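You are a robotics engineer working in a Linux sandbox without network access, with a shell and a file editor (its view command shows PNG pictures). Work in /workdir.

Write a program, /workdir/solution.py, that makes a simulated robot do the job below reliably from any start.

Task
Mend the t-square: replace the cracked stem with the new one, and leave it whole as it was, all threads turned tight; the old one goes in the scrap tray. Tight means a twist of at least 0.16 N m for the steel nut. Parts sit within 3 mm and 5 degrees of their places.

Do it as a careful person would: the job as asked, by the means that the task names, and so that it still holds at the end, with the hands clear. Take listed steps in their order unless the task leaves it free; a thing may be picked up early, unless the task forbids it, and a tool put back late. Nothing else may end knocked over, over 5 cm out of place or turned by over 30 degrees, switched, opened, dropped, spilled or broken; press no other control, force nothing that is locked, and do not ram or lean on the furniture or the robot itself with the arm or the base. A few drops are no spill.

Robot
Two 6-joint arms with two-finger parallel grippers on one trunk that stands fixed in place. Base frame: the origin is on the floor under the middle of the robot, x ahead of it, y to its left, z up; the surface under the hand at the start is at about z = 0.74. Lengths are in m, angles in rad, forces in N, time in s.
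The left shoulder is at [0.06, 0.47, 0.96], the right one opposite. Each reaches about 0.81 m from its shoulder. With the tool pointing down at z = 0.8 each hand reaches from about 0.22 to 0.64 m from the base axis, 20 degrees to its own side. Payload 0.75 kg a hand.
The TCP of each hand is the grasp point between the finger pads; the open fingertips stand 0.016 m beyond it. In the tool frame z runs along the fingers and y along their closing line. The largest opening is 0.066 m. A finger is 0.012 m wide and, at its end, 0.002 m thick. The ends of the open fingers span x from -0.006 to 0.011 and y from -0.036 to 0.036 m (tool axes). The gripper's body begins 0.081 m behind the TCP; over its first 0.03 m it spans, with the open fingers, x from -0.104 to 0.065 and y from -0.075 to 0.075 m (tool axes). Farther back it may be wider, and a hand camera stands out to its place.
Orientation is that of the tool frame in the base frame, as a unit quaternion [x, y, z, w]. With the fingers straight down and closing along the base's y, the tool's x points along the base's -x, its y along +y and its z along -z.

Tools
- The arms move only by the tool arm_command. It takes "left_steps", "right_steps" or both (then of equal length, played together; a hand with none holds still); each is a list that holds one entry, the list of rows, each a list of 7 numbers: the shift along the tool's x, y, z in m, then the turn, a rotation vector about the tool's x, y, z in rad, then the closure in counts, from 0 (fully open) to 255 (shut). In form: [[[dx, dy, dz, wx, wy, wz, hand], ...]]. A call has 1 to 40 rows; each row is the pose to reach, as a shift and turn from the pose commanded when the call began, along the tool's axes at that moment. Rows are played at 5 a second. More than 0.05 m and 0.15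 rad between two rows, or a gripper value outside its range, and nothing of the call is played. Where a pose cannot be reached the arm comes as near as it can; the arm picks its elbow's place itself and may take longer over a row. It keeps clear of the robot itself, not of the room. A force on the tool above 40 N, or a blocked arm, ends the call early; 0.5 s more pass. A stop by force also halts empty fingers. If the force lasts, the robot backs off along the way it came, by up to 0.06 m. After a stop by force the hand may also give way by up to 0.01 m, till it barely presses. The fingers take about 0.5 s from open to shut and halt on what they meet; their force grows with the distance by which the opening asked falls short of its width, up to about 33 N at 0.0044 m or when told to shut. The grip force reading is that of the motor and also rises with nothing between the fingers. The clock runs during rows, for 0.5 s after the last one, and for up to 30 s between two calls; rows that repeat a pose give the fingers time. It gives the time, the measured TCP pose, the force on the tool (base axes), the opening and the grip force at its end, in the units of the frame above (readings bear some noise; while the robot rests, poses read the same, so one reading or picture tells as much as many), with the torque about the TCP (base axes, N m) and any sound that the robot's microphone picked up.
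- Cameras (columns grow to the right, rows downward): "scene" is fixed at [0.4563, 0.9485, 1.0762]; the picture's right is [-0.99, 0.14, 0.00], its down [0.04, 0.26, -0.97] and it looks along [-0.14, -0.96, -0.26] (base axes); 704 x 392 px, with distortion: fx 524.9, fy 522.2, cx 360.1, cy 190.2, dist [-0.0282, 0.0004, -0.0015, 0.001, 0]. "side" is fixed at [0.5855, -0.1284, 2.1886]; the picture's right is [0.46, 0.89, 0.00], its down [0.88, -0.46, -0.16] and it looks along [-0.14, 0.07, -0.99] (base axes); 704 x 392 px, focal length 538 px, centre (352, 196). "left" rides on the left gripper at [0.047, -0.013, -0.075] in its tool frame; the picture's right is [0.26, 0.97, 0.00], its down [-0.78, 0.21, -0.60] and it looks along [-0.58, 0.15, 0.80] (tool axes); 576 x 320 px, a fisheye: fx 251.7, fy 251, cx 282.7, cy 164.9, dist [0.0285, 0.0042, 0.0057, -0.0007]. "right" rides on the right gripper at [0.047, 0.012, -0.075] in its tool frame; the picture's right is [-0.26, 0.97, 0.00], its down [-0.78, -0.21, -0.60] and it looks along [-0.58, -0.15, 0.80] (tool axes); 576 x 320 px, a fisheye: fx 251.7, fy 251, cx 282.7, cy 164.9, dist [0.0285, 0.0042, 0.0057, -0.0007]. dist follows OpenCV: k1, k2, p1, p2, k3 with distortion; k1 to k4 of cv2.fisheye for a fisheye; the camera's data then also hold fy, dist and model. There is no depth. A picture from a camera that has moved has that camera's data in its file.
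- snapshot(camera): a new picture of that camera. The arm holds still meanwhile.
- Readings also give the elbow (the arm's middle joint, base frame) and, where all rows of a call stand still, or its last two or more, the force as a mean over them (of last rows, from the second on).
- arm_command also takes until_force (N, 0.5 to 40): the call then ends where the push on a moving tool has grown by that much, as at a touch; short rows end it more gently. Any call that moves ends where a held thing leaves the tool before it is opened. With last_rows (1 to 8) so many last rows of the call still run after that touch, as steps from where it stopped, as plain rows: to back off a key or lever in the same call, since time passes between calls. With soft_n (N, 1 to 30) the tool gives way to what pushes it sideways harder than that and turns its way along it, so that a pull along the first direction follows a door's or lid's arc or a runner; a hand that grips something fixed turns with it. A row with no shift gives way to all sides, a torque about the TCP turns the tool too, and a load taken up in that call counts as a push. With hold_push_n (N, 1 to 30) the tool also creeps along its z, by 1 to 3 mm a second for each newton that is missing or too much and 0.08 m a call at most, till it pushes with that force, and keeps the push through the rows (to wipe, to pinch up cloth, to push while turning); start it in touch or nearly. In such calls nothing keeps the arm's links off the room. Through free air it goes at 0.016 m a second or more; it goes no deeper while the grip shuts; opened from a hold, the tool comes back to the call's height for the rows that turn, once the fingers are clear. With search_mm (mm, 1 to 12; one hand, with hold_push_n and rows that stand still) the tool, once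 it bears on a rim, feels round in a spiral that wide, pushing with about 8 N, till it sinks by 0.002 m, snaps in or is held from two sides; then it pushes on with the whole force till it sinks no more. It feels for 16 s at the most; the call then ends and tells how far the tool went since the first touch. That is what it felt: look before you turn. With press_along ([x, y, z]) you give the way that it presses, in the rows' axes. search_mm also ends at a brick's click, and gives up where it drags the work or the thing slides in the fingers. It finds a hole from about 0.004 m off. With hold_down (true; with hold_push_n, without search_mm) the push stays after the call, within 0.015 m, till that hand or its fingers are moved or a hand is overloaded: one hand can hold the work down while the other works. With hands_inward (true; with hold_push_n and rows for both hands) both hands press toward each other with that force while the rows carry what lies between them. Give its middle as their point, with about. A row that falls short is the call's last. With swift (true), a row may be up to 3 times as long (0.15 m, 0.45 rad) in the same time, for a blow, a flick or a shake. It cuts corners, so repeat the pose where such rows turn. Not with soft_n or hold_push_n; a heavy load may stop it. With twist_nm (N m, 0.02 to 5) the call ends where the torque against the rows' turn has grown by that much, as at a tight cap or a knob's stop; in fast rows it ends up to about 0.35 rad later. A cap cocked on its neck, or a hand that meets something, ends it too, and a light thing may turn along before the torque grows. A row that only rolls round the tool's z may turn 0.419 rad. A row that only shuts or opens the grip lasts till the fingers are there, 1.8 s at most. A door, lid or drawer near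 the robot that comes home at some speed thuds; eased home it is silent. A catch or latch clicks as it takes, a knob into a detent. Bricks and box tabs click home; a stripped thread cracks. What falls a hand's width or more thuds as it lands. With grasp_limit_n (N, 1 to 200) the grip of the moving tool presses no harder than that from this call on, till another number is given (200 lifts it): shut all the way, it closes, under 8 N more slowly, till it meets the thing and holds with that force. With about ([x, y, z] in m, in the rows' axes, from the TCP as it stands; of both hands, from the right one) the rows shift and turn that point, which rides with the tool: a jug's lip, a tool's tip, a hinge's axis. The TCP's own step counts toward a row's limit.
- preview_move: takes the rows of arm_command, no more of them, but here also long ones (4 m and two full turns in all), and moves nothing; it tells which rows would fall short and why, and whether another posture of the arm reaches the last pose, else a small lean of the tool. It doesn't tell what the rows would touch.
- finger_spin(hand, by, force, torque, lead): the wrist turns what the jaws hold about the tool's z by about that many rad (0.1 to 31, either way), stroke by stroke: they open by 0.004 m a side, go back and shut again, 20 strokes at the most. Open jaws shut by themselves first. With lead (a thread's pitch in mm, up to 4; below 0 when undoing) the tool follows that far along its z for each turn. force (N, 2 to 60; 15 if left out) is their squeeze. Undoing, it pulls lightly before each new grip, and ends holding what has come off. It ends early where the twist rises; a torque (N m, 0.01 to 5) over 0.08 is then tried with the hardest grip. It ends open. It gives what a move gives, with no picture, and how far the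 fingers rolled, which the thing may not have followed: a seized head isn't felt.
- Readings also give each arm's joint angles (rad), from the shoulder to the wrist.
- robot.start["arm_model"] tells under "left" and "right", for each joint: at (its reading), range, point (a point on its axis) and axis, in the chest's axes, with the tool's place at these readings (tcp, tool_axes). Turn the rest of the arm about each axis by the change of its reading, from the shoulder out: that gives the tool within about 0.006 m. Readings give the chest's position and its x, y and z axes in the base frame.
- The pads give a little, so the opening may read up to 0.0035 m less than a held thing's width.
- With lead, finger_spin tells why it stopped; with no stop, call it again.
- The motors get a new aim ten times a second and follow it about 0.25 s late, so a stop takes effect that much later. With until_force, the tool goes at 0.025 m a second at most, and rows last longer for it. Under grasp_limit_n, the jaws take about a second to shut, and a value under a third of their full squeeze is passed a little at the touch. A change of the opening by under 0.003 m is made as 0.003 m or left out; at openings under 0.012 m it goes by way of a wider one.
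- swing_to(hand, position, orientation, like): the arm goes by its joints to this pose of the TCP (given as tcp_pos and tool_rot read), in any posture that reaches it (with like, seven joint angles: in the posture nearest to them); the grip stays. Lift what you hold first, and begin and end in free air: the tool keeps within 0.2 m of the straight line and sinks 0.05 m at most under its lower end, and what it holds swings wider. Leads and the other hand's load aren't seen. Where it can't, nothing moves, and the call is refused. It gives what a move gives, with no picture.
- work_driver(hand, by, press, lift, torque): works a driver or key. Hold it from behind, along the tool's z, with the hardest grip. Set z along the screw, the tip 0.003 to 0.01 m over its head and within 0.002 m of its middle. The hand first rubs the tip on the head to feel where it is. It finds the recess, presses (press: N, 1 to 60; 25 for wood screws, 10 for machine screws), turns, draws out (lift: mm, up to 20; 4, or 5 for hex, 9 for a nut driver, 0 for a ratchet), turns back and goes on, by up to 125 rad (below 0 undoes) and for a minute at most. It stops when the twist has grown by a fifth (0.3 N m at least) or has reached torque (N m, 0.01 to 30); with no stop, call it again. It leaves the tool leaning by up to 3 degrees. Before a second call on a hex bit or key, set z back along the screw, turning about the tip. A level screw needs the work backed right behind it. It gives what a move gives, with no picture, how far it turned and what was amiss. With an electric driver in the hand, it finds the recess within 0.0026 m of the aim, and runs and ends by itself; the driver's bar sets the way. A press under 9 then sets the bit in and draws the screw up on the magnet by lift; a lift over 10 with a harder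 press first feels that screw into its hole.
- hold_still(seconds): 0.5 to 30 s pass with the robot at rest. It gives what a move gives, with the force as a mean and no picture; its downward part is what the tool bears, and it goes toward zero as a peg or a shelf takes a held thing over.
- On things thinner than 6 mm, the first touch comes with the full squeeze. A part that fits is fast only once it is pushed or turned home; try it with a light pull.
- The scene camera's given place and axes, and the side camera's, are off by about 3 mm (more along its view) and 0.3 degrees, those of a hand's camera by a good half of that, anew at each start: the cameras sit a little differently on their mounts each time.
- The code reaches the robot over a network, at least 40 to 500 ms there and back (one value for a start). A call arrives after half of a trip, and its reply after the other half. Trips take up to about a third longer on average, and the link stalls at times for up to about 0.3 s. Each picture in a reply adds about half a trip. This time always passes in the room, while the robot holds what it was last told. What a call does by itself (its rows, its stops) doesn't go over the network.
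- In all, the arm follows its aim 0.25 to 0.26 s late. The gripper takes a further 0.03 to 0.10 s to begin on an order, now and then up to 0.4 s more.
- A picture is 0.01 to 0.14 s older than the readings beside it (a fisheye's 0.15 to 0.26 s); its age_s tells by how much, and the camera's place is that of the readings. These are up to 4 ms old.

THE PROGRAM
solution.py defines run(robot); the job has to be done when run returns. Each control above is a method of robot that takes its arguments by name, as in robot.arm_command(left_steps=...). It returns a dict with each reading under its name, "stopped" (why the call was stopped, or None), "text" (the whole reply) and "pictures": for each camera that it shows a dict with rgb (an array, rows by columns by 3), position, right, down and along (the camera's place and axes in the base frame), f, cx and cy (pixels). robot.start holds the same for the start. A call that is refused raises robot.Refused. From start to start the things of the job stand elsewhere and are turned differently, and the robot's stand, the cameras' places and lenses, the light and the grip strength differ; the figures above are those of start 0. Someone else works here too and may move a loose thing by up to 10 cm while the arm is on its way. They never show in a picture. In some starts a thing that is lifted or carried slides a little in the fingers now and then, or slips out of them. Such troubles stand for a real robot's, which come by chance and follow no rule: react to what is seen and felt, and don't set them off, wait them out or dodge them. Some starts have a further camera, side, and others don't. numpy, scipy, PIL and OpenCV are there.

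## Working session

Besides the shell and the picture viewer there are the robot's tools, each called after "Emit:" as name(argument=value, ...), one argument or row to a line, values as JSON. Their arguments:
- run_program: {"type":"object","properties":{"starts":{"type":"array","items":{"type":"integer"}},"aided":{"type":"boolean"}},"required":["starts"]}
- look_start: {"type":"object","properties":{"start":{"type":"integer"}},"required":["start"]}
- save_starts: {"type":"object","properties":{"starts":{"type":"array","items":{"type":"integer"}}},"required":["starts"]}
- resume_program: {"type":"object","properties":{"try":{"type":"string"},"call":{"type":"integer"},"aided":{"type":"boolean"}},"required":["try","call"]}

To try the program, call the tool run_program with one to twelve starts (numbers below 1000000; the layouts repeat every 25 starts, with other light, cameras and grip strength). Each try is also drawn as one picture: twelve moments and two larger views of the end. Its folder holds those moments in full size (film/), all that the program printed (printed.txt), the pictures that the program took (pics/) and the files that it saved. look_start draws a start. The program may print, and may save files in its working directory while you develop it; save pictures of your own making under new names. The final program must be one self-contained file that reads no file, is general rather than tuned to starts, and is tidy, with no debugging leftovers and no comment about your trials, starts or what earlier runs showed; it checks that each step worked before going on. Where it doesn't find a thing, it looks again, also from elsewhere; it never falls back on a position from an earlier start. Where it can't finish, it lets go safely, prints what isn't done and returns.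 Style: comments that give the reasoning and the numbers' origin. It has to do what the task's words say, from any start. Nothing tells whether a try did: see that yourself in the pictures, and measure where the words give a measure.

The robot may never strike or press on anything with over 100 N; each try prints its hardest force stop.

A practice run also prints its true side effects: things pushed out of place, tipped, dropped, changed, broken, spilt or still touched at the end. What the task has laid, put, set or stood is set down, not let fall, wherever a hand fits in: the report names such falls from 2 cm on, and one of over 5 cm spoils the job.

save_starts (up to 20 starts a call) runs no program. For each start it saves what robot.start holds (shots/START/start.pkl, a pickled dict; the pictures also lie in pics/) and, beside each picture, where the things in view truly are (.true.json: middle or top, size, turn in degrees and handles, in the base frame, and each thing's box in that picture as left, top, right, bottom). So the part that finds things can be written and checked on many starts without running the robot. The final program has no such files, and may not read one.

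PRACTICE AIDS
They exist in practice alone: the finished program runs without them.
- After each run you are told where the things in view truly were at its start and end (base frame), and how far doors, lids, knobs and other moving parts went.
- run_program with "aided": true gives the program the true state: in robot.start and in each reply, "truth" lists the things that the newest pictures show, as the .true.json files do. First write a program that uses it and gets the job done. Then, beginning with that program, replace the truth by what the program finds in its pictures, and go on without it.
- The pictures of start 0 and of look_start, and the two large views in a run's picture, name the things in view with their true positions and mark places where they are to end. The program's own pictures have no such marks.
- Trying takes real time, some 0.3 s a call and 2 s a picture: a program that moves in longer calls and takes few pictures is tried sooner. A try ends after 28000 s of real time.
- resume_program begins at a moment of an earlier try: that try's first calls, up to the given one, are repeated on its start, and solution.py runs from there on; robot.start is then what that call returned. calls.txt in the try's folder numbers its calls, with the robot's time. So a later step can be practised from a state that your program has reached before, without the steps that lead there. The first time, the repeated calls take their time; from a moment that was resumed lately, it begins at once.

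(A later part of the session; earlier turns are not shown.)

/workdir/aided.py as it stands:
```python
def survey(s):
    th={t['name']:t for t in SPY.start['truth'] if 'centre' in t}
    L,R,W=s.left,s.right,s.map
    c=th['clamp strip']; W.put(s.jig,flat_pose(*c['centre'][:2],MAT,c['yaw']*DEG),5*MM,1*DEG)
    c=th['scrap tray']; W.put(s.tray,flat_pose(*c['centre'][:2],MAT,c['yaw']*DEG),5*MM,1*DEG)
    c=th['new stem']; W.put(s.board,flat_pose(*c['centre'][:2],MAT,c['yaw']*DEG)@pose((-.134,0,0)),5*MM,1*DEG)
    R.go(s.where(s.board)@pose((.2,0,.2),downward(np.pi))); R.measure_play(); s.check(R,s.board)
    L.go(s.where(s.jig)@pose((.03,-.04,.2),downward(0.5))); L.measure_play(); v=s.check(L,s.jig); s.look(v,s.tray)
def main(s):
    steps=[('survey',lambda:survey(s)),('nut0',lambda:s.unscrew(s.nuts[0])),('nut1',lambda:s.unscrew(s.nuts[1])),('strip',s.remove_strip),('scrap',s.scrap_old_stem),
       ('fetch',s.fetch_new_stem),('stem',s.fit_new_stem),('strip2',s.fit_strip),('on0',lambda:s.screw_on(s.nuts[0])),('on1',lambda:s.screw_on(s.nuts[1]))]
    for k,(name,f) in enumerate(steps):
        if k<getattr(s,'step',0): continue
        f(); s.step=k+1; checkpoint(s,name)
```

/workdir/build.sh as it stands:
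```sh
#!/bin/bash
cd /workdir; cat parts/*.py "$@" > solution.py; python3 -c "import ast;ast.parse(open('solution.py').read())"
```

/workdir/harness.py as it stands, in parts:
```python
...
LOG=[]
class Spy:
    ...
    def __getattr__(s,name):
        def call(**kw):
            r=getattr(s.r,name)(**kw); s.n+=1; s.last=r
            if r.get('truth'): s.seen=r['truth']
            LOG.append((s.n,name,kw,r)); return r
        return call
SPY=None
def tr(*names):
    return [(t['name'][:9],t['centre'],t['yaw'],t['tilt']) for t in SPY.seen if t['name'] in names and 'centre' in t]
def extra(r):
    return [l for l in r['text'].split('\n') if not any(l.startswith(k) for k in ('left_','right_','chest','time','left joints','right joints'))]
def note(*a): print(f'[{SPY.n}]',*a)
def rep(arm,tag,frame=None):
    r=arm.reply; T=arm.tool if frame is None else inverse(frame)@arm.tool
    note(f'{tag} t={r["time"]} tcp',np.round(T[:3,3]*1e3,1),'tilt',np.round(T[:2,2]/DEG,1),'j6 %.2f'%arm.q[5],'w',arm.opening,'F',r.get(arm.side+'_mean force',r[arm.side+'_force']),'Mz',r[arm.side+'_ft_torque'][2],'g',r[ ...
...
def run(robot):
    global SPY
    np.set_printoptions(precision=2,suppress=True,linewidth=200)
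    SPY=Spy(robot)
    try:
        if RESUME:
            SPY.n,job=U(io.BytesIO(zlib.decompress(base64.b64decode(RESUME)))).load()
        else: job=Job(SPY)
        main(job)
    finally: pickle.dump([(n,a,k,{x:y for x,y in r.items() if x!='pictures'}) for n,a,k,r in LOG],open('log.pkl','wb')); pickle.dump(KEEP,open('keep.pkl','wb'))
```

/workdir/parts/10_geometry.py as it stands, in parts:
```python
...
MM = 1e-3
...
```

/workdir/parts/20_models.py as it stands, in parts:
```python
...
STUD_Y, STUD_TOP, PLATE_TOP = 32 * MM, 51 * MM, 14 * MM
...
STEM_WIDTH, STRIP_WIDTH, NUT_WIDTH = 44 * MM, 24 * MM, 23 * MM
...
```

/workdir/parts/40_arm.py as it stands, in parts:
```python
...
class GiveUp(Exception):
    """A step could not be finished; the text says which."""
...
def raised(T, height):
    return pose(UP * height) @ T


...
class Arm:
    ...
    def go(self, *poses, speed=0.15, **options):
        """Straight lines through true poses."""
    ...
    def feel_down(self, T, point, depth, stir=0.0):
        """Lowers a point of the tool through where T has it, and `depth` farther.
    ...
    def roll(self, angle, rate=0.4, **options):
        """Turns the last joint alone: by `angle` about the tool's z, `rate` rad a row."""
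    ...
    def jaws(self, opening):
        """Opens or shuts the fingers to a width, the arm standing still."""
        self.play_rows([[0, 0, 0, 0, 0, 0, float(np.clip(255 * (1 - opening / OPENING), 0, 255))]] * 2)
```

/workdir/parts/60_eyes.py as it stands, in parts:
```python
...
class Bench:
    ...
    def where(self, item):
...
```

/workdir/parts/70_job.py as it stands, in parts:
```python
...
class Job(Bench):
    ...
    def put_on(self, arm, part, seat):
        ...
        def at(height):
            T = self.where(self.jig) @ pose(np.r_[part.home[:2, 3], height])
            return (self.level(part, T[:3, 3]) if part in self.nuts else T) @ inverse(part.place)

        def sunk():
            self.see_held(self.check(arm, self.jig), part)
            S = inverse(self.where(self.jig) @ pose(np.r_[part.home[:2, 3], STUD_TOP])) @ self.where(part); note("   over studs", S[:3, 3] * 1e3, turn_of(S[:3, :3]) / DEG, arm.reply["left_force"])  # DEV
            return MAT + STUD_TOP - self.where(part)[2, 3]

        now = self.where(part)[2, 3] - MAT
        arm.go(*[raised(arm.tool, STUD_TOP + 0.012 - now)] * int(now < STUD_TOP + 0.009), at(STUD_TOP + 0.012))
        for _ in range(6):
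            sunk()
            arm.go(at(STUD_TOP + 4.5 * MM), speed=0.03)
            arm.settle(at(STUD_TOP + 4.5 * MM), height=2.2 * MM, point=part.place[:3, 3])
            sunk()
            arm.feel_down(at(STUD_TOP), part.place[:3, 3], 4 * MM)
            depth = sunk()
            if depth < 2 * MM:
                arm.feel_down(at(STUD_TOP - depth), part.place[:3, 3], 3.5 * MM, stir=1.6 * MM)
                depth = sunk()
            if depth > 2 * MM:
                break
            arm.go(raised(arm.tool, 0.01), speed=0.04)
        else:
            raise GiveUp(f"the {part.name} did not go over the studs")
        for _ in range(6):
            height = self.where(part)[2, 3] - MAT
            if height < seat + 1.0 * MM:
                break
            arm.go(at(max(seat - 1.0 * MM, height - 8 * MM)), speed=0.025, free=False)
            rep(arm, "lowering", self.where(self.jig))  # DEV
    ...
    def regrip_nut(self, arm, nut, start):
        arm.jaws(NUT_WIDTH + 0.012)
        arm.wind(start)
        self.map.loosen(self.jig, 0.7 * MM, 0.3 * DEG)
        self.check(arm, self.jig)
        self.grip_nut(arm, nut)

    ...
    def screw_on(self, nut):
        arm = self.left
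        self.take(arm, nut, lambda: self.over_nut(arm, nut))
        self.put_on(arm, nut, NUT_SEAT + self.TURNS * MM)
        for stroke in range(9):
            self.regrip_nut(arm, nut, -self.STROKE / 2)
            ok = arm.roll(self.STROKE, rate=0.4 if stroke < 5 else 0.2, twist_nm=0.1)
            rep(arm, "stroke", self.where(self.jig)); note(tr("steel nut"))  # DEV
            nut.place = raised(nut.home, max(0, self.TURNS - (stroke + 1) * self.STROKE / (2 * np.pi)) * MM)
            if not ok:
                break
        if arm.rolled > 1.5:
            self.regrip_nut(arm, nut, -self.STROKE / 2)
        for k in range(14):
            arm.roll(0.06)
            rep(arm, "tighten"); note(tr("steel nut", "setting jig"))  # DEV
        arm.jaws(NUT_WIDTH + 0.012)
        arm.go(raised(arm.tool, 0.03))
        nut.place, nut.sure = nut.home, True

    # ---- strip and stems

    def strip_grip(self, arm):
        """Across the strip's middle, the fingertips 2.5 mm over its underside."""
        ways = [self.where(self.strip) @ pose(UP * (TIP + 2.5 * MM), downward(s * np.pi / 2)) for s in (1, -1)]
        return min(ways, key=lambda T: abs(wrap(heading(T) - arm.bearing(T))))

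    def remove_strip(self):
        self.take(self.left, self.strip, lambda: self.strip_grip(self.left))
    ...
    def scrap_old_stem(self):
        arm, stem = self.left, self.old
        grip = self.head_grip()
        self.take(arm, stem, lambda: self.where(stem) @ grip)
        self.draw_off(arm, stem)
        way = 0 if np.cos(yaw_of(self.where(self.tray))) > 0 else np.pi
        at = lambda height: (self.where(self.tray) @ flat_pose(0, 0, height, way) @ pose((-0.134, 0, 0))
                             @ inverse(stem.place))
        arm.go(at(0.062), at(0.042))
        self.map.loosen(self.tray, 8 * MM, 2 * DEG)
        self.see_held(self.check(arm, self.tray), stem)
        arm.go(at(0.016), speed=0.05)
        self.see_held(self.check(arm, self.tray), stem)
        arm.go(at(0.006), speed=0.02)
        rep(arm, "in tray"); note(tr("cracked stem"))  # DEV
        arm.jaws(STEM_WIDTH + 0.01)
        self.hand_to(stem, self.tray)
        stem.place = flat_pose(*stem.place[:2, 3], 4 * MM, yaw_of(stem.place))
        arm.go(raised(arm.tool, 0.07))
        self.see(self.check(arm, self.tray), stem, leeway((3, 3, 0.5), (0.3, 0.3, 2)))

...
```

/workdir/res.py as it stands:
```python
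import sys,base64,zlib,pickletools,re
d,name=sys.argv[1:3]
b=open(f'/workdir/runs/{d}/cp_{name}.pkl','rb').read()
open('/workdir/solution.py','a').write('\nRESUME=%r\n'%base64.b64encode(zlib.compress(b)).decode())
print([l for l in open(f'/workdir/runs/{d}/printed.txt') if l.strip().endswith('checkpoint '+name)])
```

View /workdir/runs/014_start1/film.png

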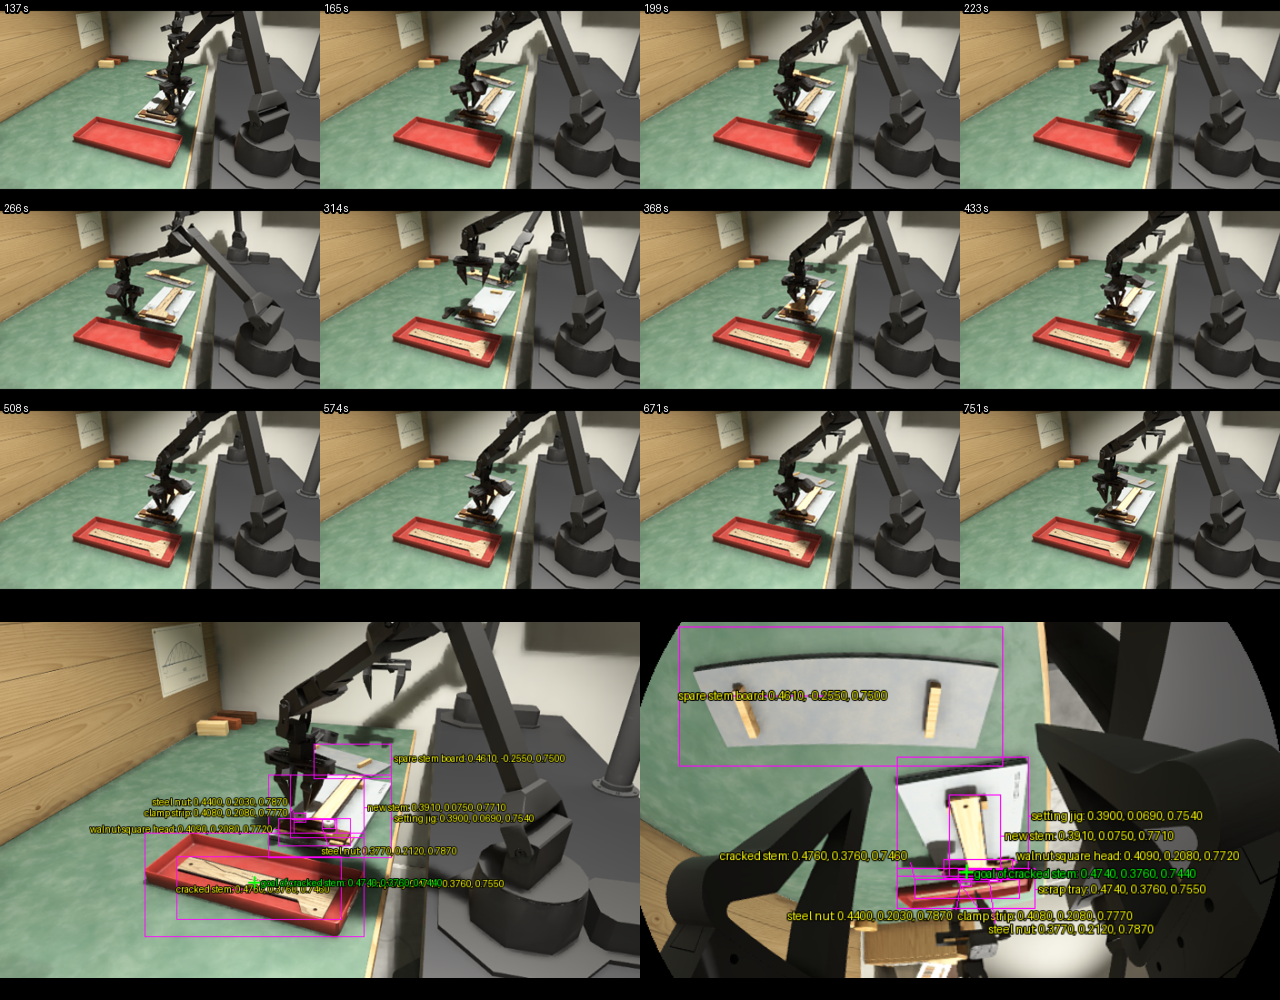

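```bash
cd /workdir && cut -c1-170 runs/014_start1/printed.txt | grep -v "look setting" | sed -n 76,400p | python3 -c "
import sys,re
for l in sys.stdin:
    l=l.rstrip()
    if '(\'s' in l: print('      ',re.findall(r\"nut', \[[\d.]+, [\d.]+, ([\d.]+)\], ([-\d.]+)\",l))
    else: print(l,end=' ' if ('tighten' in l or 'stroke' in l) else '\n')
" | cut -c1-200
```

```text
[295] see clamp strip 0.92 86 [-0.74  0.14  0.66] [ 1.11 -0.42 -0.1 ]
[295] checkpoint strip2
[298] see first nut 0.95 55 [ 0.86 -0.23 -0.08] [ 0.   -0.02  0.  ]
[302] at first nut t=462.2 tcp [ 0.6 -1.1 18.4] tilt [-0.   0.1] j6 -2.41 w 0.039 F [-0.1, 0.2, 1.2] Mz -0.04 g 0.1
[305] see first nut 0.74 29 [ 0.9   1.3  -0.65] [-0.54  0.33 -0.04]
[305]    over studs [ 1.26 -2.69  9.62] [   1.13    0.12 -164.63] [4.0, -3.9, -2.0]
[308] see first nut 0.95 37 [ 0.26  0.26 -0.29] [ 1.25 -0.26 -0.01]
[308]    over studs [0.78 0.01 5.4 ] [   0.14   -1.95 -164.65] [-3.1, 2.3, 0.1]
[310] see first nut 0.90 35 [-0.05  0.02  0.09] [-0.01 -0.08  0.  ]
[310]    over studs [-0.07 -0.15 -1.88] [  -0.7    -2.43 -164.36] [-4.2, 3.8, 3.4]
[312] see first nut 0.85 33 [ 0.04 -0.03 -0.12] [-0.82  0.24 -0.  ]
[312]    over studs [ 0.   -1.21 -5.19] [  -1.05   -1.7  -164.05] [-1.9, 1.2, 1.1]
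[313] see first nut 0.88 33 [ 0.04  0.05 -0.12] [-0.05  0.05 -0.  ]
[313]    over studs [ 0.12 -1.22 -5.38] [  -0.88   -1.6  -164.1 ] [-1.9, 1.2, 1.1]
[322] stroke t=495.9 tcp [ -0.1 -33.   67. ] tilt [-0.5  0.2] j6 -2.87 w 0.022 F [1.0, -1.3, 0.0] Mz 0.03 g 26.6        [('0.794', '-83.0'), ('0.76', '-106.0')]
[328] stroke t=508.0 tcp [ -0.  -31.8  67.5] tilt [-0.6  0.6] j6 -2.89 w 0.022 F [0.7, -2.1, 0.3] Mz 0.04 g 26.2        [('0.793', '-55.0'), ('0.76', '-106.0')]
[336] stroke t=522.1 tcp [ -0.7 -32.9  62.3] tilt [-0.  -0.3] j6 -2.92 w 0.022 F [-2.3, 1.6, 0.1] Mz 0.05 g 26.2        [('0.791', '-27.0'), ('0.76', '-106.0')]
[346] stroke t=539.6 tcp [ -0.  -32.   65.3] tilt [-0.4  0.4] j6 -2.88 w 0.022 F [0.9, -0.4, -0.6] Mz 0.06 g 25.7        [('0.791', '2.0'), ('0.76', '-106.0')]
[354] stroke t=554.1 tcp [ -0.6 -32.1  60.5] tilt [-0.1 -0.1] j6 -2.91 w 0.022 F [0.1, -0.4, 0.6] Mz 0.02 g 26.0        [('0.789', '30.0'), ('0.76', '-106.0')]
[365] stroke t=573.9 tcp [  0.3 -31.7  63. ] tilt [-0.4  0.5] j6 -2.88 w 0.0217 F [1.6, -2.5, 0.1] Mz -0.01 g 25.8        [('0.789', '56.0'), ('0.76', '-106.0')]
[373] stroke t=588.9 tcp [ -0.2 -31.3  60.3] tilt [ 0.5 -0.2] j6 -0.04 w 0.0217 F [-1.6, -0.1, -1.9] Mz -0.09 g 26.1 stopped in row 16 (left hand): the torque grew by the        [('0.788', '-114.0'), 
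[374] tighten t=589.8 tcp [376.4 208.4 800.3] tilt [-0.4 -0.5] j6 -0.06 w 0.0217 F [-1.0, 1.6, -1.0] Mz 0.18 g 25.8        [('0.788', '-115.0'), ('0.76', '-106.0')]
[375] tighten t=590.7 tcp [376.3 208.3 800.3] tilt [-0.2 -0.5] j6 -0.11 w 0.0217 F [0.4, -0.1, -1.2] Mz 0.25 g 26.0        [('0.788', '-118.0'), ('0.76', '-106.0')]
[376] tighten t=591.6 tcp [376.3 208.4 800.4] tilt [-0.4 -0.5] j6 -0.17 w 0.0217 F [-0.2, 0.2, -2.8] Mz 0.22 g 25.8        [('0.788', '-121.0'), ('0.76', '-106.0')]
[377] tighten t=592.5 tcp [376.3 208.3 800.4] tilt [-0.4 -0.5] j6 -0.22 w 0.0217 F [-1.0, -0.7, -1.4] Mz 0.33 g 25.4        [('0.788', '-123.0'), ('0.76', '-106.0')]
[378] tighten t=593.4 tcp [376.3 208.3 800.4] tilt [-0.4 -0.5] j6 -0.28 w 0.022 F [0.6, -1.0, -1.7] Mz 0.31 g 26.2        [('0.788', '-125.0'), ('0.76', '-106.0')]
[379] tighten t=594.3 tcp [376.4 208.3 800.5] tilt [-0.3 -0.5] j6 -0.34 w 0.022 F [-1.7, -0.6, -0.5] Mz 0.29 g 26.0        [('0.788', '-125.0'), ('0.76', '-106.0')]
[380] tighten t=595.2 tcp [376.2 208.6 800.5] tilt [-0.4 -0.4] j6 -0.41 w 0.022 F [0.3, -0.5, -0.6] Mz 0.22 g 26.3        [('0.788', '-125.0'), ('0.76', '-106.0')]
[381] tighten t=596.3 tcp [377.  207.8 800.2] tilt [-0.1 -0.7] j6 -0.48 w 0.022 F [-0.1, -1.7, -0.1] Mz 0.15 g 26.4        [('0.788', '-125.0'), ('0.76', '-106.0')]
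[382] tighten t=597.2 tcp [376.5 208.7 800.5] tilt [-0.3 -0.5] j6 -0.55 w 0.022 F [-0.4, -0.7, -2.4] Mz 0.08 g 26.9        [('0.788', '-126.0'), ('0.76', '-106.0')]
[383] tighten t=598.1 tcp [377.  208.3 800.4] tilt [-0.1 -0.5] j6 -0.60 w 0.022 F [-1.6, 0.5, -0.5] Mz 0.11 g 26.0        [('0.788', '-126.0'), ('0.76', '-106.0')]
[384] tighten t=599.0 tcp [376.9 208.2 800.4] tilt [-0.1 -0.5] j6 -0.67 w 0.0217 F [-2.2, -0.1, -1.1] Mz 0.1 g 25.7        [('0.787', '-126.0'), ('0.76', '-106.0')]
[385] tighten t=600.0 tcp [376.7 208.7 800.4] tilt [-0.3 -0.5] j6 -0.72 w 0.0215 F [-0.4, 1.1, -1.7] Mz 0.19 g 26.3        [('0.787', '-126.0'), ('0.76', '-106.0')]
[386] tighten t=600.9 tcp [376.8 209.  800.4] tilt [-0.3 -0.5] j6 -0.76 w 0.0215 F [-0.2, -0.9, 0.1] Mz 0.26 g 26.3        [('0.787', '-126.0'), ('0.76', '-106.0')]
[387] tighten t=601.8 tcp [376.7 209.  800.2] tilt [-0.4 -0.5] j6 -0.82 w 0.0217 F [-1.7, 0.2, 0.1] Mz 0.36 g 26.3        [('0.787', '-126.0'), ('0.76', '-106.0')]
[389] checkpoint on0
[392] see second nut 0.84 49 [0.26 0.3  0.05] [-0.01  0.01  0.  ]
[397] at second nut t=614.1 tcp [ 0.4  0.2 18.1] tilt [0.1 0.2] j6 -0.84 w 0.0375 F [-2.8, 1.8, 3.4] Mz -0.01 g 0.1
[400] see second nut 0.74 29 [-0.24 -0.44 -0.19] [0.09 0.31 0.  ]
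[400]    over studs [-0.68  0.21  8.98] [   0.57   -0.32 -164.8 ] [4.9, -2.5, -1.3]
[404] see second nut 0.79 31 [0.   0.05 0.39] [ 0.03  0.54 -0.  ]
[404]    over studs [-0.62  0.16  3.18] [   0.69   -0.11 -164.78] [-0.2, 0.3, 0.3]
[406] see second nut 0.82 31 [-0.17 -0.03  0.1 ] [ 0.12  0.87 -0.  ]
[406]    over studs [ 0.13  0.37 -2.27] [   2.16   -0.21 -164.94] [0.0, 0.0, 0.8]
[407] lowering t=625.9 tcp [ 0.4 32.4 64.8] tilt [-1.3 -0.1] j6 -0.90 w 0.0215 F [-4.6, 4.3, 0.2] Mz -0.02 g 26.2
[408] see second nut 0.92 36 [-0.04  0.1   0.24] [ 0.06  0.44 -0.  ]
[408]    over studs [ 0.15  0.33 -3.71] [   1.1    -0.   -164.85] [-4.6, 4.3, 0.2]
[417] stroke t=640.2 tcp [-1.3 31.8 66.6] tilt [ 0.6 -0. ] j6 -2.94 w 0.022 F [1.5, 0.4, 0.0] Mz 0.03 g 26.0        [('0.788', '-126.0'), ('0.794', '-75.0')]
[424] stroke t=653.4 tcp [ 0.3 32.8 67.2] tilt [-0.5 -0. ] j6 -2.88 w 0.022 F [-3.4, 1.9, 0.9] Mz 0.03 g 26.5        [('0.788', '-126.0'), ('0.792', '-45.0')]
[435] stroke t=671.2 tcp [-0.8 31.6 63.5] tilt [0.6 0.2] j6 -2.93 w 0.022 F [0.8, -0.3, -0.1] Mz -0.02 g 26.0        [('0.788', '-126.0'), ('0.791', '-17.0')]
[443] stroke t=685.0 tcp [ 0.3 33.5 65.5] tilt [-0.4 -0.1] j6 -2.88 w 0.022 F [-0.3, 0.1, 0.0] Mz 0.01 g 25.8        [('0.789', '-126.0'), ('0.791', '13.0')]
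[454] stroke t=702.8 tcp [-1.2 30.  61.2] tilt [-0.1 -0.2] j6 -2.90 w 0.022 F [-0.2, -0.6, 1.2] Mz 0.04 g 26.0        [('0.787', '-126.0'), ('0.789', '44.0')]
[464] stroke t=721.4 tcp [ 0.7 33.1 66.1] tilt [-0.7  0. ] j6 -2.89 w 0.022 F [1.8, -1.1, 0.9] Mz 0.05 g 26.2        [('0.791', '-126.0'), ('0.79', '74.0')]
[472] stroke t=736.1 tcp [ 1.7 33.6 62.5] tilt [0.1 0.3] j6 -0.51 w 0.0217 F [0.8, -1.4, 0.2] Mz -0.14 g 25.7 stopped in row 18 (left hand): the torque grew by the amount        [('0.789', '-126.0'), 
[473] tighten t=737.0 tcp [440.  198.8 802.5] tilt [ 0.2 -0.3] j6 -0.53 w 0.0217 F [-0.5, 1.5, 0.1] Mz 0.16 g 25.7        [('0.789', '-126.0'), ('0.789', '-111.0')]
[474] tighten t=737.9 tcp [440.1 198.7 802.4] tilt [ 0.2 -0.3] j6 -0.57 w 0.0217 F [-0.7, -0.1, -1.2] Mz 0.27 g 26.1        [('0.789', '-126.0'), ('0.789', '-112.0')]
[475] tighten t=738.8 tcp [440.1 198.6 802.4] tilt [ 0.2 -0.4] j6 -0.64 w 0.0217 F [-0.7, 0.3, -0.1] Mz 0.27 g 26.3        [('0.789', '-126.0'), ('0.789', '-114.0')]
[476] tighten t=739.7 tcp [440.  198.7 802.4] tilt [ 0.1 -0.5] j6 -0.69 w 0.0217 F [-1.3, 0.0, -0.2] Mz 0.37 g 26.0        [('0.789', '-126.0'), ('0.789', '-116.0')]
[477] tighten t=740.6 tcp [439.9 198.7 802.4] tilt [ 0.1 -0.4] j6 -0.75 w 0.0217 F [-1.6, -0.9, -0.2] Mz 0.35 g 26.2        [('0.789', '-126.0'), ('0.789', '-118.0')]
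[478] tighten t=741.5 tcp [439.9 198.7 802.3] tilt [ 0.1 -0.4] j6 -0.81 w 0.022 F [-0.6, 0.4, -0.5] Mz 0.28 g 26.3        [('0.789', '-126.0'), ('0.789', '-119.0')]
[479] tighten t=742.4 tcp [439.8 198.6 802.3] tilt [ 0.2 -0.3] j6 -0.88 w 0.022 F [-2.1, -0.7, 0.5] Mz 0.24 g 26.3        [('0.789', '-126.0'), ('0.789', '-119.0')]
[480] tighten t=743.3 tcp [439.5 198.7 802.4] tilt [ 0.2 -0.3] j6 -0.94 w 0.022 F [-1.0, 1.2, -0.1] Mz 0.21 g 26.3        [('0.789', '-126.0'), ('0.789', '-119.0')]
[481] tighten t=744.2 tcp [439.5 198.1 802.4] tilt [ 0.2 -0.4] j6 -1.02 w 0.022 F [-0.3, -2.2, 0.9] Mz 0.15 g 25.9        [('0.789', '-126.0'), ('0.789', '-119.0')]
[482] tighten t=745.1 tcp [439.3 198.2 802.3] tilt [ 0.2 -0.3] j6 -1.07 w 0.022 F [0.0, 0.4, 0.6] Mz 0.12 g 25.9        [('0.789', '-126.0'), ('0.789', '-119.0')]
[483] tighten t=746.0 tcp [439.1 197.7 802.1] tilt [ 0.2 -0.3] j6 -1.13 w 0.0217 F [0.3, -2.0, 0.4] Mz 0.13 g 25.8        [('0.788', '-126.0'), ('0.788', '-119.0')]
[484] tighten t=746.9 tcp [439.  197.8 802. ] tilt [ 0.2 -0.3] j6 -1.18 w 0.0217 F [-1.7, -0.2, -0.1] Mz 0.18 g 25.5        [('0.788', '-126.0'), ('0.788', '-119.0')]
[485] tighten t=747.8 tcp [438.9 197.9 801.9] tilt [ 0.1 -0.3] j6 -1.24 w 0.0217 F [-2.0, 0.7, 0.0] Mz 0.27 g 26.4        [('0.788', '-126.0'), ('0.788', '-120.0')]
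[486] tighten t=748.8 tcp [438.8 198.  801.9] tilt [ 0.1 -0.3] j6 -1.29 w 0.0217 F [-1.2, -0.3, 0.0] Mz 0.33 g 26.3        [('0.788', '-126.0'), ('0.788', '-120.0')]
[488] checkpoint on1
```

```bash
cd /workdir && python3 - <<'E'
import pickle,collections
L=pickle.load(open('runs/014_start1/log.pkl','rb'))
c=collections.Counter()
for n,a,k,r in L:
    for l in r['text'].split('\n'):
        if not any(l.startswith(x) for x in ('left_','right_','chest','time','left joints','right joints')): c[l[:150]]+=1
print(c.most_common(12))
p='parts/70_job.py'; s=open(p).read()
old=s[s.index("        for stroke in range(9):"):s.index("    # ---- strip and stems")]
new='''        turned, start = 0.0, -self.STROKE / 2
        for _ in range(14):
            self.regrip_nut(arm, nut, start)
            free = arm.roll(self.STROKE, rate=0.4 if turned < self.TURNS - 1 else 0.2, twist_nm=0.1)
            turned += (arm.rolled - start) / (2 * np.pi)
            nut.place = raised(nut.home, max(0, self.TURNS - turned) * MM)
            rep(arm, "stroke %.2f" % turned, self.where(self.jig)); note(tr("steel nut"))  # DEV
            if not free and arm.rolled < self.STROKE / 2 - 0.7 and self.tighten(arm):
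                break
        else:
            raise GiveUp(f"the {nut.name} did not come tight")
        arm.jaws(NUT_WIDTH + 0.012)
        arm.go(raised(arm.tool, 0.03))
        nut.place, nut.sure = nut.home, True

    @staticmethod
    def tighten(arm):
        """Turns a seated nut on in small steps; True if it took more than the 0.16 N m asked for.

        The reading holds about 0.04 N m of the wrist's own friction and 0.025 of noise, so the
        mean of two has to reach 0.28. If the pads slip first, 0.23 still leaves a margin.
        """
        twists, best = [0.0], 0.0
        for _ in range(13):
            arm.roll(0.05)
            twists.append(arm.reply[arm.side + "_ft_torque"][2])
            best = max(best, np.mean(twists[-2:]))
            if best > 0.28:
                break
        note("tighten", twists, tr("steel nut"))  # DEV
        return best > 0.23

'''
s=s.replace(old,new)
s=s.replace("arm.go(at(0.006), speed=0.02)","arm.go(at(0.010), speed=0.02)")
s=s.replace('''                depth = sunk()
            if depth > 2 * MM:
                break
''','''                depth = sunk()
            if 0.8 * MM < depth < 2 * MM:
                arm.feel_down(at(STUD_TOP - depth), part.place[:3, 3], 3 * MM)
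                depth = sunk()
            if depth > 2 * MM:
                break
''').replace('''        for _ in range(6):
            sunk()
''','''        for _ in range(10):
            sunk()
''')
open(p,'w').write(s)
p='harness.py'; s=open(p).read()
s=s.replace("def note(*a): print(f'[{SPY.n}]',*a)","def note(*a): print(f'[{SPY.n}]',*a,file=open('notes.txt','a'))")
s=s.replace("        main(job)\n","        main(job)\n    except Exception as e:\n        import traceback; note(traceback.format_exc()); print('FAILED',SPY.n,repr(e))\n")
s=s.replace("            LOG.append(","""            for l in extra(r):
                if l and not l.startswith(QUIET): note('TEXT',name,l[:200])
            LOG.append(""").replace("SPY=None\n","SPY=None\nQUIET=('picture',)\n")
open(p,'w').write(s)
s=open('res.py').read().replace('printed.txt','notes.txt'); open('res.py','w').write(s)
E
./build.sh harness.py aided.py
```

```text
[('taken', 60), ('stopped in row 16 (left hand): the torque grew by the amount asked; the commanded pose is now the measured one', 1), ('stopped in row 18 (left hand): the torque grew by the amount asked; the commanded pose is now the measured one', 1)]
```

```bash
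cd /workdir && sed -i "s/QUIET=('picture',)/QUIET=('taken',)/" harness.py && ./build.sh harness.py aided.py
```

```text
(no output)
```

Emit:
run_program(
  starts=[0,2,3,5,6,7,8,9,10,11,12,13],
  aided=true,
)

```text
start 0: the program ran to its end; ended at 316 s after 201 calls; force stops 0; side effects: none; picture: runs/015_start0/film.png
truly, at the start (base frame, m): setting jig middle [0.376, 0.007, 0.754], turned -95.0 degrees; walnut square head middle [0.389, 0.146, 0.772], turned -95.0 degrees; new stem middle [0.463, -0.309, 0.762], turned -171.0 degrees; clamp strip middle [0.389, 0.146, 0.777], turned -95.0 degrees; steel nut middle [0.357, 0.149, 0.787], turned -95.0 degrees; steel nut middle [0.42, 0.143, 0.787], turned -95.0 degrees; cracked stem middle [0.376, 0.013, 0.771], turned -95.0 degrees; scrap tray top [0.464, 0.329, 0.744], turned 10.0 degrees; scrap tray middle [0.464, 0.329, 0.755], turned 10.0 degrees; spare stem board middle [0.463, -0.309, 0.75], turned -171.0 degrees
truly, at the end (base frame, m): setting jig middle [0.376, 0.006, 0.754], turned -95.0 degrees; walnut square head middle [0.389, 0.145, 0.772], turned -95.0 degrees; new stem middle [0.463, -0.309, 0.762], turned -171.0 degrees; clamp strip middle [0.472, 0.216, 0.744], turned -95.0 degrees; steel nut middle [0.321, 0.08, 0.76], turned -119.0 degrees; steel nut middle [0.446, 0.07, 0.76], turned -115.0 degrees; cracked stem middle [0.464, 0.33, 0.746], turned 10.0 degrees; scrap tray top [0.464, 0.329, 0.744], turned 10.0 degrees; spare stem board middle [0.463, -0.309, 0.75], turned -171.0 degrees; scrap tray middle [0.464, 0.329, 0.755], turned 10.0 degrees
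FAILED 201 GiveUp('the spare stem board is not where it was')

start 2: the program ran to its end; ended at 715 s after 423 calls; force stops 0; side effects: none; picture: runs/015_start2/film.png
truly, at the start (base frame, m): setting jig middle [0.559, 0.004, 0.754], turned -46.0 degrees; walnut square head middle [0.461, 0.105, 0.772], turned -46.0 degrees; new stem middle [0.495, -0.304, 0.762], turned 169.0 degrees; clamp strip middle [0.461, 0.105, 0.777], turned -46.0 degrees; steel nut middle [0.438, 0.083, 0.787], turned -46.0 degrees; steel nut middle [0.485, 0.127, 0.787], turned -46.0 degrees; cracked stem middle [0.554, 0.009, 0.771], turned -46.0 degrees; scrap tray top [0.506, 0.337, 0.744], turned -7.0 degrees; scrap tray middle [0.506, 0.337, 0.755], turned -7.0 degrees; spare stem board middle [0.495, -0.304, 0.75], turned 169.0 degrees
truly, at the end (base frame, m): setting jig middle [0.559, 0.004, 0.754], turned -46.0 degrees; walnut square head middle [0.461, 0.105, 0.772], turned -46.0 degrees; new stem middle [0.553, 0.008, 0.771], turned -46.0 degrees; clamp strip middle [0.461, 0.105, 0.777], turned -46.0 degrees; steel nut middle [0.438, 0.083, 0.787], turned -69.0 degrees; steel nut middle [0.485, 0.127, 0.787], turned -62.0 degrees; cracked stem middle [0.509, 0.338, 0.746], turned -6.0 degrees; scrap tray top [0.506, 0.337, 0.744], turned -7.0 degrees; scrap tray middle [0.506, 0.337, 0.755], turned -7.0 degrees; spare stem board middle [0.495, -0.304, 0.75], turned 169.0 degrees

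start 3: the program ran to its end; ended at 445 s after 270 calls; force stops 4, the hardest at 50 N; side effects: none; picture: runs/015_start3/film.png
truly, at the start (base frame, m): setting jig middle [0.376, 0.011, 0.754], turned -81.0 degrees; walnut square head middle [0.353, 0.149, 0.772], turned -81.0 degrees; new stem middle [0.463, -0.27, 0.762], turned 178.0 degrees; clamp strip middle [0.353, 0.149, 0.777], turned -81.0 degrees; steel nut middle [0.321, 0.144, 0.787], turned -81.0 degrees; steel nut middle [0.384, 0.155, 0.787], turned -81.0 degrees; cracked stem middle [0.375, 0.017, 0.771], turned -81.0 degrees; scrap tray top [0.504, 0.302, 0.744], turned 2.0 degrees; spare stem board middle [0.463, -0.27, 0.75], turned 178.0 degrees; scrap tray middle [0.504, 0.302, 0.755], turned 2.0 degrees
truly, at the end (base frame, m): setting jig middle [0.376, 0.011, 0.754], turned -81.0 degrees; walnut square head middle [0.352, 0.15, 0.772], turned -81.0 degrees; new stem middle [0.375, 0.017, 0.771], turned -81.0 degrees; clamp strip middle [0.418, 0.25, 0.748], turned -84.0 degrees; steel nut middle [0.306, 0.068, 0.76], turned -94.0 degrees; steel nut middle [0.426, 0.089, 0.76], turned -86.0 degrees; cracked stem middle [0.516, 0.28, 0.751], turned -6.0 degrees; scrap tray top [0.504, 0.301, 0.744], turned 2.0 degrees; scrap tray middle [0.504, 0.301, 0.755], turned 2.0 degrees; spare stem board middle [0.463, -0.27, 0.75], turned 178.0 degrees
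FAILED 270 GiveUp('the clamp strip is not where it was')

start 5: the program ran to its end; ended at 413 s after 261 calls; force stops 0; side effects: none; picture: runs/015_start5/film.png
truly, at the start (base frame, m): setting jig middle [0.485, 0.037, 0.754], turned -88.0 degrees; walnut square head middle [0.481, 0.177, 0.772], turned -88.0 degrees; new stem middle [0.437, -0.256, 0.762], turned 170.0 degrees; clamp strip middle [0.481, 0.177, 0.777], turned -88.0 degrees; steel nut middle [0.449, 0.176, 0.787], turned -88.0 degrees; steel nut middle [0.513, 0.178, 0.787], turned -88.0 degrees; cracked stem middle [0.485, 0.043, 0.771], turned -88.0 degrees; scrap tray top [0.474, 0.308, 0.744], turned -1.0 degrees; scrap tray middle [0.474, 0.308, 0.755], turned -1.0 degrees; spare stem board middle [0.437, -0.256, 0.75], turned 170.0 degrees
truly, at the end (base frame, m): setting jig middle [0.485, 0.037, 0.754], turned -89.0 degrees; walnut square head middle [0.482, 0.176, 0.772], turned -89.0 degrees; new stem middle [0.486, 0.042, 0.771], turned -89.0 degrees; clamp strip middle [0.434, 0.281, 0.748], turned -89.0 degrees; steel nut middle [0.424, 0.105, 0.76], turned -110.0 degrees; steel nut middle [0.517, 0.284, 0.751], turned -106.0 degrees; cracked stem middle [0.48, 0.307, 0.757], turned -1.0 degrees; scrap tray top [0.474, 0.308, 0.744], turned -1.0 degrees; scrap tray middle [0.474, 0.308, 0.755], turned -1.0 degrees; spare stem board middle [0.437, -0.256, 0.75], turned 170.0 degrees
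FAILED 261 GiveUp('the clamp strip is not where it was')

start 6: the program ran to its end; ended at 145 s after 86 calls; force stops 0; side effects: none; picture: runs/015_start6/film.png
truly, at the start (base frame, m): setting jig middle [0.557, 0.05, 0.754], turned -88.0 degrees; walnut square head middle [0.554, 0.189, 0.772], turned -88.0 degrees; new stem middle [0.491, -0.241, 0.762], turned -176.0 degrees; clamp strip middle [0.554, 0.189, 0.777], turned -88.0 degrees; steel nut middle [0.522, 0.189, 0.787], turned -88.0 degrees; steel nut middle [0.586, 0.19, 0.787], turned -88.0 degrees; cracked stem middle [0.557, 0.056, 0.771], turned -88.0 degrees; scrap tray top [0.539, 0.327, 0.744], turned 3.0 degrees; scrap tray middle [0.539, 0.327, 0.755], turned 3.0 degrees; spare stem board middle [0.491, -0.241, 0.75], turned -176.0 degrees
truly, at the end (base frame, m): setting jig middle [0.557, 0.049, 0.754], turned -88.0 degrees; walnut square head middle [0.554, 0.189, 0.772], turned -88.0 degrees; new stem middle [0.491, -0.241, 0.762], turned -176.0 degrees; clamp strip middle [0.554, 0.189, 0.777], turned -88.0 degrees; steel nut middle [0.495, 0.119, 0.76], turned -103.0 degrees; steel nut middle [0.586, 0.19, 0.787], turned -88.0 degrees; cracked stem middle [0.558, 0.055, 0.771], turned -88.0 degrees; scrap tray top [0.539, 0.327, 0.744], turned 3.0 degrees; spare stem board middle [0.491, -0.241, 0.75], turned -176.0 degrees; scrap tray middle [0.539, 0.327, 0.755], turned 3.0 degrees
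FAILED 86 GiveUp('the left arm cannot reach [0.59 0.19 0.83]')

start 7: the program ran to its end; ended at 720 s after 427 calls; force stops 4, the hardest at 41 N; side effects: none; picture: runs/015_start7/film.png
truly, at the start (base frame, m): setting jig middle [0.551, 0.087, 0.754], turned -93.0 degrees; walnut square head middle [0.558, 0.227, 0.772], turned -93.0 degrees; new stem middle [0.417, -0.211, 0.762], turned -164.0 degrees; clamp strip middle [0.558, 0.227, 0.777], turned -93.0 degrees; steel nut middle [0.526, 0.229, 0.787], turned -93.0 degrees; steel nut middle [0.59, 0.226, 0.787], turned -93.0 degrees; cracked stem middle [0.552, 0.093, 0.771], turned -93.0 degrees; scrap tray top [0.459, 0.377, 0.744], turned 8.0 degrees; spare stem board middle [0.417, -0.211, 0.75], turned -164.0 degrees; scrap tray middle [0.459, 0.377, 0.755], turned 8.0 degrees
truly, at the end (base frame, m): setting jig middle [0.551, 0.087, 0.754], turned -93.0 degrees; walnut square head middle [0.558, 0.227, 0.772], turned -93.0 degrees; new stem middle [0.551, 0.093, 0.771], turned -93.0 degrees; clamp strip middle [0.558, 0.227, 0.777], turned -93.0 degrees; steel nut middle [0.526, 0.229, 0.787], turned -116.0 degrees; steel nut middle [0.525, 0.34, 0.75], turned -119.0 degrees; cracked stem middle [0.475, 0.398, 0.757], turned 6.0 degrees; scrap tray top [0.46, 0.377, 0.744], turned 8.0 degrees; scrap tray middle [0.46, 0.377, 0.755], turned 8.0 degrees; spare stem board middle [0.417, -0.211, 0.75], turned -164.0 degrees; pear bowl blank middle [0.93, 0.515, 0.761], turned -171.0 degrees
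FAILED 427 GiveUp('the second nut is not where it was')

start 8: the program ran to its end; ended at 479 s after 283 calls; force stops 0; side effects: square nut is still touched; picture: runs/015_start8/film.png
truly, at the start (base frame, m): setting jig middle [0.562, 0.061, 0.754], turned -65.0 degrees; walnut square head middle [0.503, 0.188, 0.772], turned -65.0 degrees; new stem middle [0.429, -0.25, 0.762], turned -175.0 degrees; clamp strip middle [0.503, 0.188, 0.777], turned -65.0 degrees; steel nut middle [0.474, 0.175, 0.787], turned -65.0 degrees; steel nut middle [0.532, 0.201, 0.787], turned -65.0 degrees; cracked stem middle [0.559, 0.066, 0.771], turned -65.0 degrees; scrap tray top [0.463, 0.363, 0.744], turned -4.0 degrees; spare stem board middle [0.429, -0.25, 0.75], turned -175.0 degrees; scrap tray middle [0.463, 0.363, 0.755], turned -4.0 degrees
truly, at the end (base frame, m): setting jig middle [0.562, 0.061, 0.754], turned -65.0 degrees; walnut square head middle [0.503, 0.188, 0.772], turned -65.0 degrees; new stem middle [0.56, 0.066, 0.771], turned -65.0 degrees; clamp strip middle [0.502, 0.188, 0.777], turned -65.0 degrees; steel nut middle [0.473, 0.179, 0.809], turned -78.0 degrees; steel nut middle [0.464, 0.252, 0.746], turned -75.0 degrees; cracked stem middle [0.464, 0.363, 0.746], turned -4.0 degrees; scrap tray top [0.463, 0.363, 0.744], turned -4.0 degrees; scrap tray middle [0.463, 0.363, 0.755], turned -4.0 degrees; spare stem board middle [0.429, -0.25, 0.75], turned -175.0 degrees
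FAILED 283 GiveUp('the first nut is lost')

start 9: the program ran to its end; ended at 0 s after 0 calls; force stops 0; side effects: none; picture: runs/015_start9/film.png
truly, at the start (base frame, m): setting jig middle [0.495, 0.064, 0.754], turned -104.0 degrees; walnut square head middle [0.528, 0.201, 0.772], turned -104.0 degrees; new stem middle [0.444, -0.26, 0.762], turned 174.0 degrees; clamp strip middle [0.528, 0.201, 0.777], turned -104.0 degrees; steel nut middle [0.497, 0.208, 0.787], turned -104.0 degrees; steel nut middle [0.559, 0.193, 0.787], turned -104.0 degrees; cracked stem middle [0.496, 0.07, 0.771], turned -104.0 degrees; scrap tray top [0.457, 0.37, 0.744], turned 7.0 degrees; spare stem board middle [0.444, -0.26, 0.75], turned 174.0 degrees
truly, at the end (base frame, m): setting jig middle [0.495, 0.064, 0.754], turned -104.0 degrees; walnut square head middle [0.528, 0.201, 0.772], turned -104.0 degrees; new stem middle [0.444, -0.26, 0.762], turned 174.0 degrees; clamp strip middle [0.528, 0.201, 0.777], turned -104.0 degrees; steel nut middle [0.497, 0.208, 0.787], turned -104.0 degrees; steel nut middle [0.559, 0.193, 0.787], turned -104.0 degrees; cracked stem middle [0.496, 0.07, 0.771], turned -104.0 degrees; scrap tray top [0.457, 0.37, 0.744], turned 7.0 degrees; spare stem board middle [0.444, -0.26, 0.75], turned 174.0 degrees
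FAILED 0 KeyError('scrap tray')

start 10: the program ran to its end; ended at 446 s after 280 calls; force stops 6, the hardest at 48 N; side effects: none; picture: runs/015_start10/film.png
truly, at the start (base frame, m): setting jig middle [0.419, -0.046, 0.754], turned -102.0 degrees; walnut square head middle [0.449, 0.09, 0.772], turned -102.0 degrees; new stem middle [0.45, -0.339, 0.762], turned -175.0 degrees; clamp strip middle [0.449, 0.09, 0.777], turned -102.0 degrees; steel nut middle [0.418, 0.097, 0.787], turned -102.0 degrees; steel nut middle [0.48, 0.084, 0.787], turned -102.0 degrees; cracked stem middle [0.42, -0.041, 0.771], turned -102.0 degrees; scrap tray top [0.466, 0.283, 0.744], turned 15.0 degrees; scrap tray middle [0.466, 0.283, 0.755], turned 15.0 degrees; spare stem board middle [0.45, -0.339, 0.75], turned -175.0 degrees
truly, at the end (base frame, m): setting jig middle [0.419, -0.046, 0.754], turned -102.0 degrees; walnut square head middle [0.449, 0.09, 0.772], turned -102.0 degrees; new stem middle [0.42, -0.041, 0.771], turned -102.0 degrees; clamp strip middle [0.414, 0.227, 0.748], turned -100.0 degrees; steel nut middle [0.375, 0.038, 0.76], turned -117.0 degrees; steel nut middle [0.501, 0.157, 0.746], turned -115.0 degrees; cracked stem middle [0.489, 0.269, 0.751], turned 9.0 degrees; scrap tray top [0.467, 0.283, 0.744], turned 15.0 degrees; scrap tray middle [0.467, 0.283, 0.755], turned 15.0 degrees; spare stem board middle [0.45, -0.339, 0.75], turned -175.0 degrees
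FAILED 280 GiveUp('the clamp strip is not where it was')

start 11: the program ran to its end; ended at 713 s after 490 calls; force stops 0; side effects: none; picture: runs/015_start11/film.png
truly, at the start (base frame, m): setting jig middle [0.537, 0.007, 0.754], turned -83.0 degrees; walnut square head middle [0.521, 0.146, 0.772], turned -83.0 degrees; new stem middle [0.455, -0.302, 0.762], turned -174.0 degrees; clamp strip middle [0.521, 0.146, 0.777], turned -83.0 degrees; steel nut middle [0.489, 0.142, 0.787], turned -83.0 degrees; steel nut middle [0.553, 0.15, 0.787], turned -83.0 degrees; cracked stem middle [0.536, 0.013, 0.771], turned -83.0 degrees; scrap tray top [0.489, 0.32, 0.744], turned -2.0 degrees; spare stem board middle [0.455, -0.302, 0.75], turned -174.0 degrees; scrap tray middle [0.489, 0.32, 0.755], turned -2.0 degrees
truly, at the end (base frame, m): setting jig middle [0.537, 0.007, 0.754], turned -83.0 degrees; walnut square head middle [0.521, 0.146, 0.772], turned -84.0 degrees; new stem middle [0.538, 0.013, 0.771], turned -83.0 degrees; clamp strip middle [0.522, 0.146, 0.777], turned -84.0 degrees; steel nut middle [0.49, 0.142, 0.787], turned -91.0 degrees; steel nut middle [0.553, 0.149, 0.787], turned -177.0 degrees; cracked stem middle [0.488, 0.321, 0.746], turned -2.0 degrees; scrap tray top [0.489, 0.321, 0.744], turned -2.0 degrees; scrap tray middle [0.489, 0.321, 0.755], turned -2.0 degrees; spare stem board middle [0.455, -0.302, 0.75], turned -174.0 degrees

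start 12: the program ran to its end; ended at 291 s after 179 calls; force stops 0; side effects: square nut is still touched; picture: runs/015_start12/film.png
truly, at the start (base frame, m): setting jig middle [0.551, 0.051, 0.754], turned -74.0 degrees; walnut square head middle [0.513, 0.186, 0.772], turned -74.0 degrees; new stem middle [0.444, -0.26, 0.762], turned 168.0 degrees; clamp strip middle [0.513, 0.186, 0.777], turned -74.0 degrees; steel nut middle [0.482, 0.177, 0.787], turned -74.0 degrees; steel nut middle [0.543, 0.195, 0.787], turned -74.0 degrees; cracked stem middle [0.549, 0.057, 0.771], turned -74.0 degrees; scrap tray top [0.444, 0.343, 0.744], turned 2.0 degrees; spare stem board middle [0.444, -0.26, 0.75], turned 168.0 degrees; scrap tray middle [0.444, 0.343, 0.755], turned 2.0 degrees
truly, at the end (base frame, m): setting jig middle [0.55, 0.051, 0.754], turned -74.0 degrees; walnut square head middle [0.512, 0.186, 0.772], turned -74.0 degrees; new stem middle [0.444, -0.26, 0.762], turned 168.0 degrees; clamp strip middle [0.511, 0.186, 0.777], turned -74.0 degrees; steel nut middle [0.475, 0.099, 0.76], turned -77.0 degrees; steel nut middle [0.545, 0.19, 0.809], turned 93.0 degrees; cracked stem middle [0.548, 0.058, 0.771], turned -74.0 degrees; scrap tray top [0.444, 0.343, 0.744], turned 2.0 degrees; scrap tray middle [0.444, 0.343, 0.755], turned 2.0 degrees; spare stem board middle [0.444, -0.26, 0.75], turned 168.0 degrees
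FAILED 179 GiveUp('the second nut is lost')

start 13: the program ran to its end; ended at 283 s after 178 calls; force stops 0; side effects: none; picture: runs/015_start13/film.png
truly, at the start (base frame, m): setting jig middle [0.498, 0.003, 0.754], turned -82.0 degrees; walnut square head middle [0.479, 0.141, 0.772], turned -82.0 degrees; new stem middle [0.417, -0.282, 0.762], turned -179.0 degrees; clamp strip middle [0.479, 0.141, 0.777], turned -82.0 degrees; steel nut middle [0.447, 0.137, 0.787], turned -82.0 degrees; steel nut middle [0.51, 0.146, 0.787], turned -82.0 degrees; cracked stem middle [0.497, 0.009, 0.771], turned -82.0 degrees; scrap tray top [0.45, 0.325, 0.744], turned -11.0 degrees; scrap tray middle [0.45, 0.325, 0.755], turned -11.0 degrees; spare stem board middle [0.417, -0.282, 0.75], turned -179.0 degrees
truly, at the end (base frame, m): setting jig middle [0.498, 0.003, 0.754], turned -82.0 degrees; walnut square head middle [0.478, 0.142, 0.772], turned -82.0 degrees; new stem middle [0.417, -0.282, 0.762], turned -179.0 degrees; clamp strip middle [0.356, 0.206, 0.744], turned -82.0 degrees; steel nut middle [0.428, 0.066, 0.76], turned -82.0 degrees; steel nut middle [0.442, 0.217, 0.746], turned -107.0 degrees; cracked stem middle [0.497, 0.009, 0.771], turned -82.0 degrees; scrap tray top [0.45, 0.325, 0.744], turned -11.0 degrees; scrap tray middle [0.45, 0.325, 0.755], turned -11.0 degrees; spare stem board middle [0.417, -0.282, 0.75], turned -179.0 degrees
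FAILED 178 GiveUp('the setting jig is not where it was')
```

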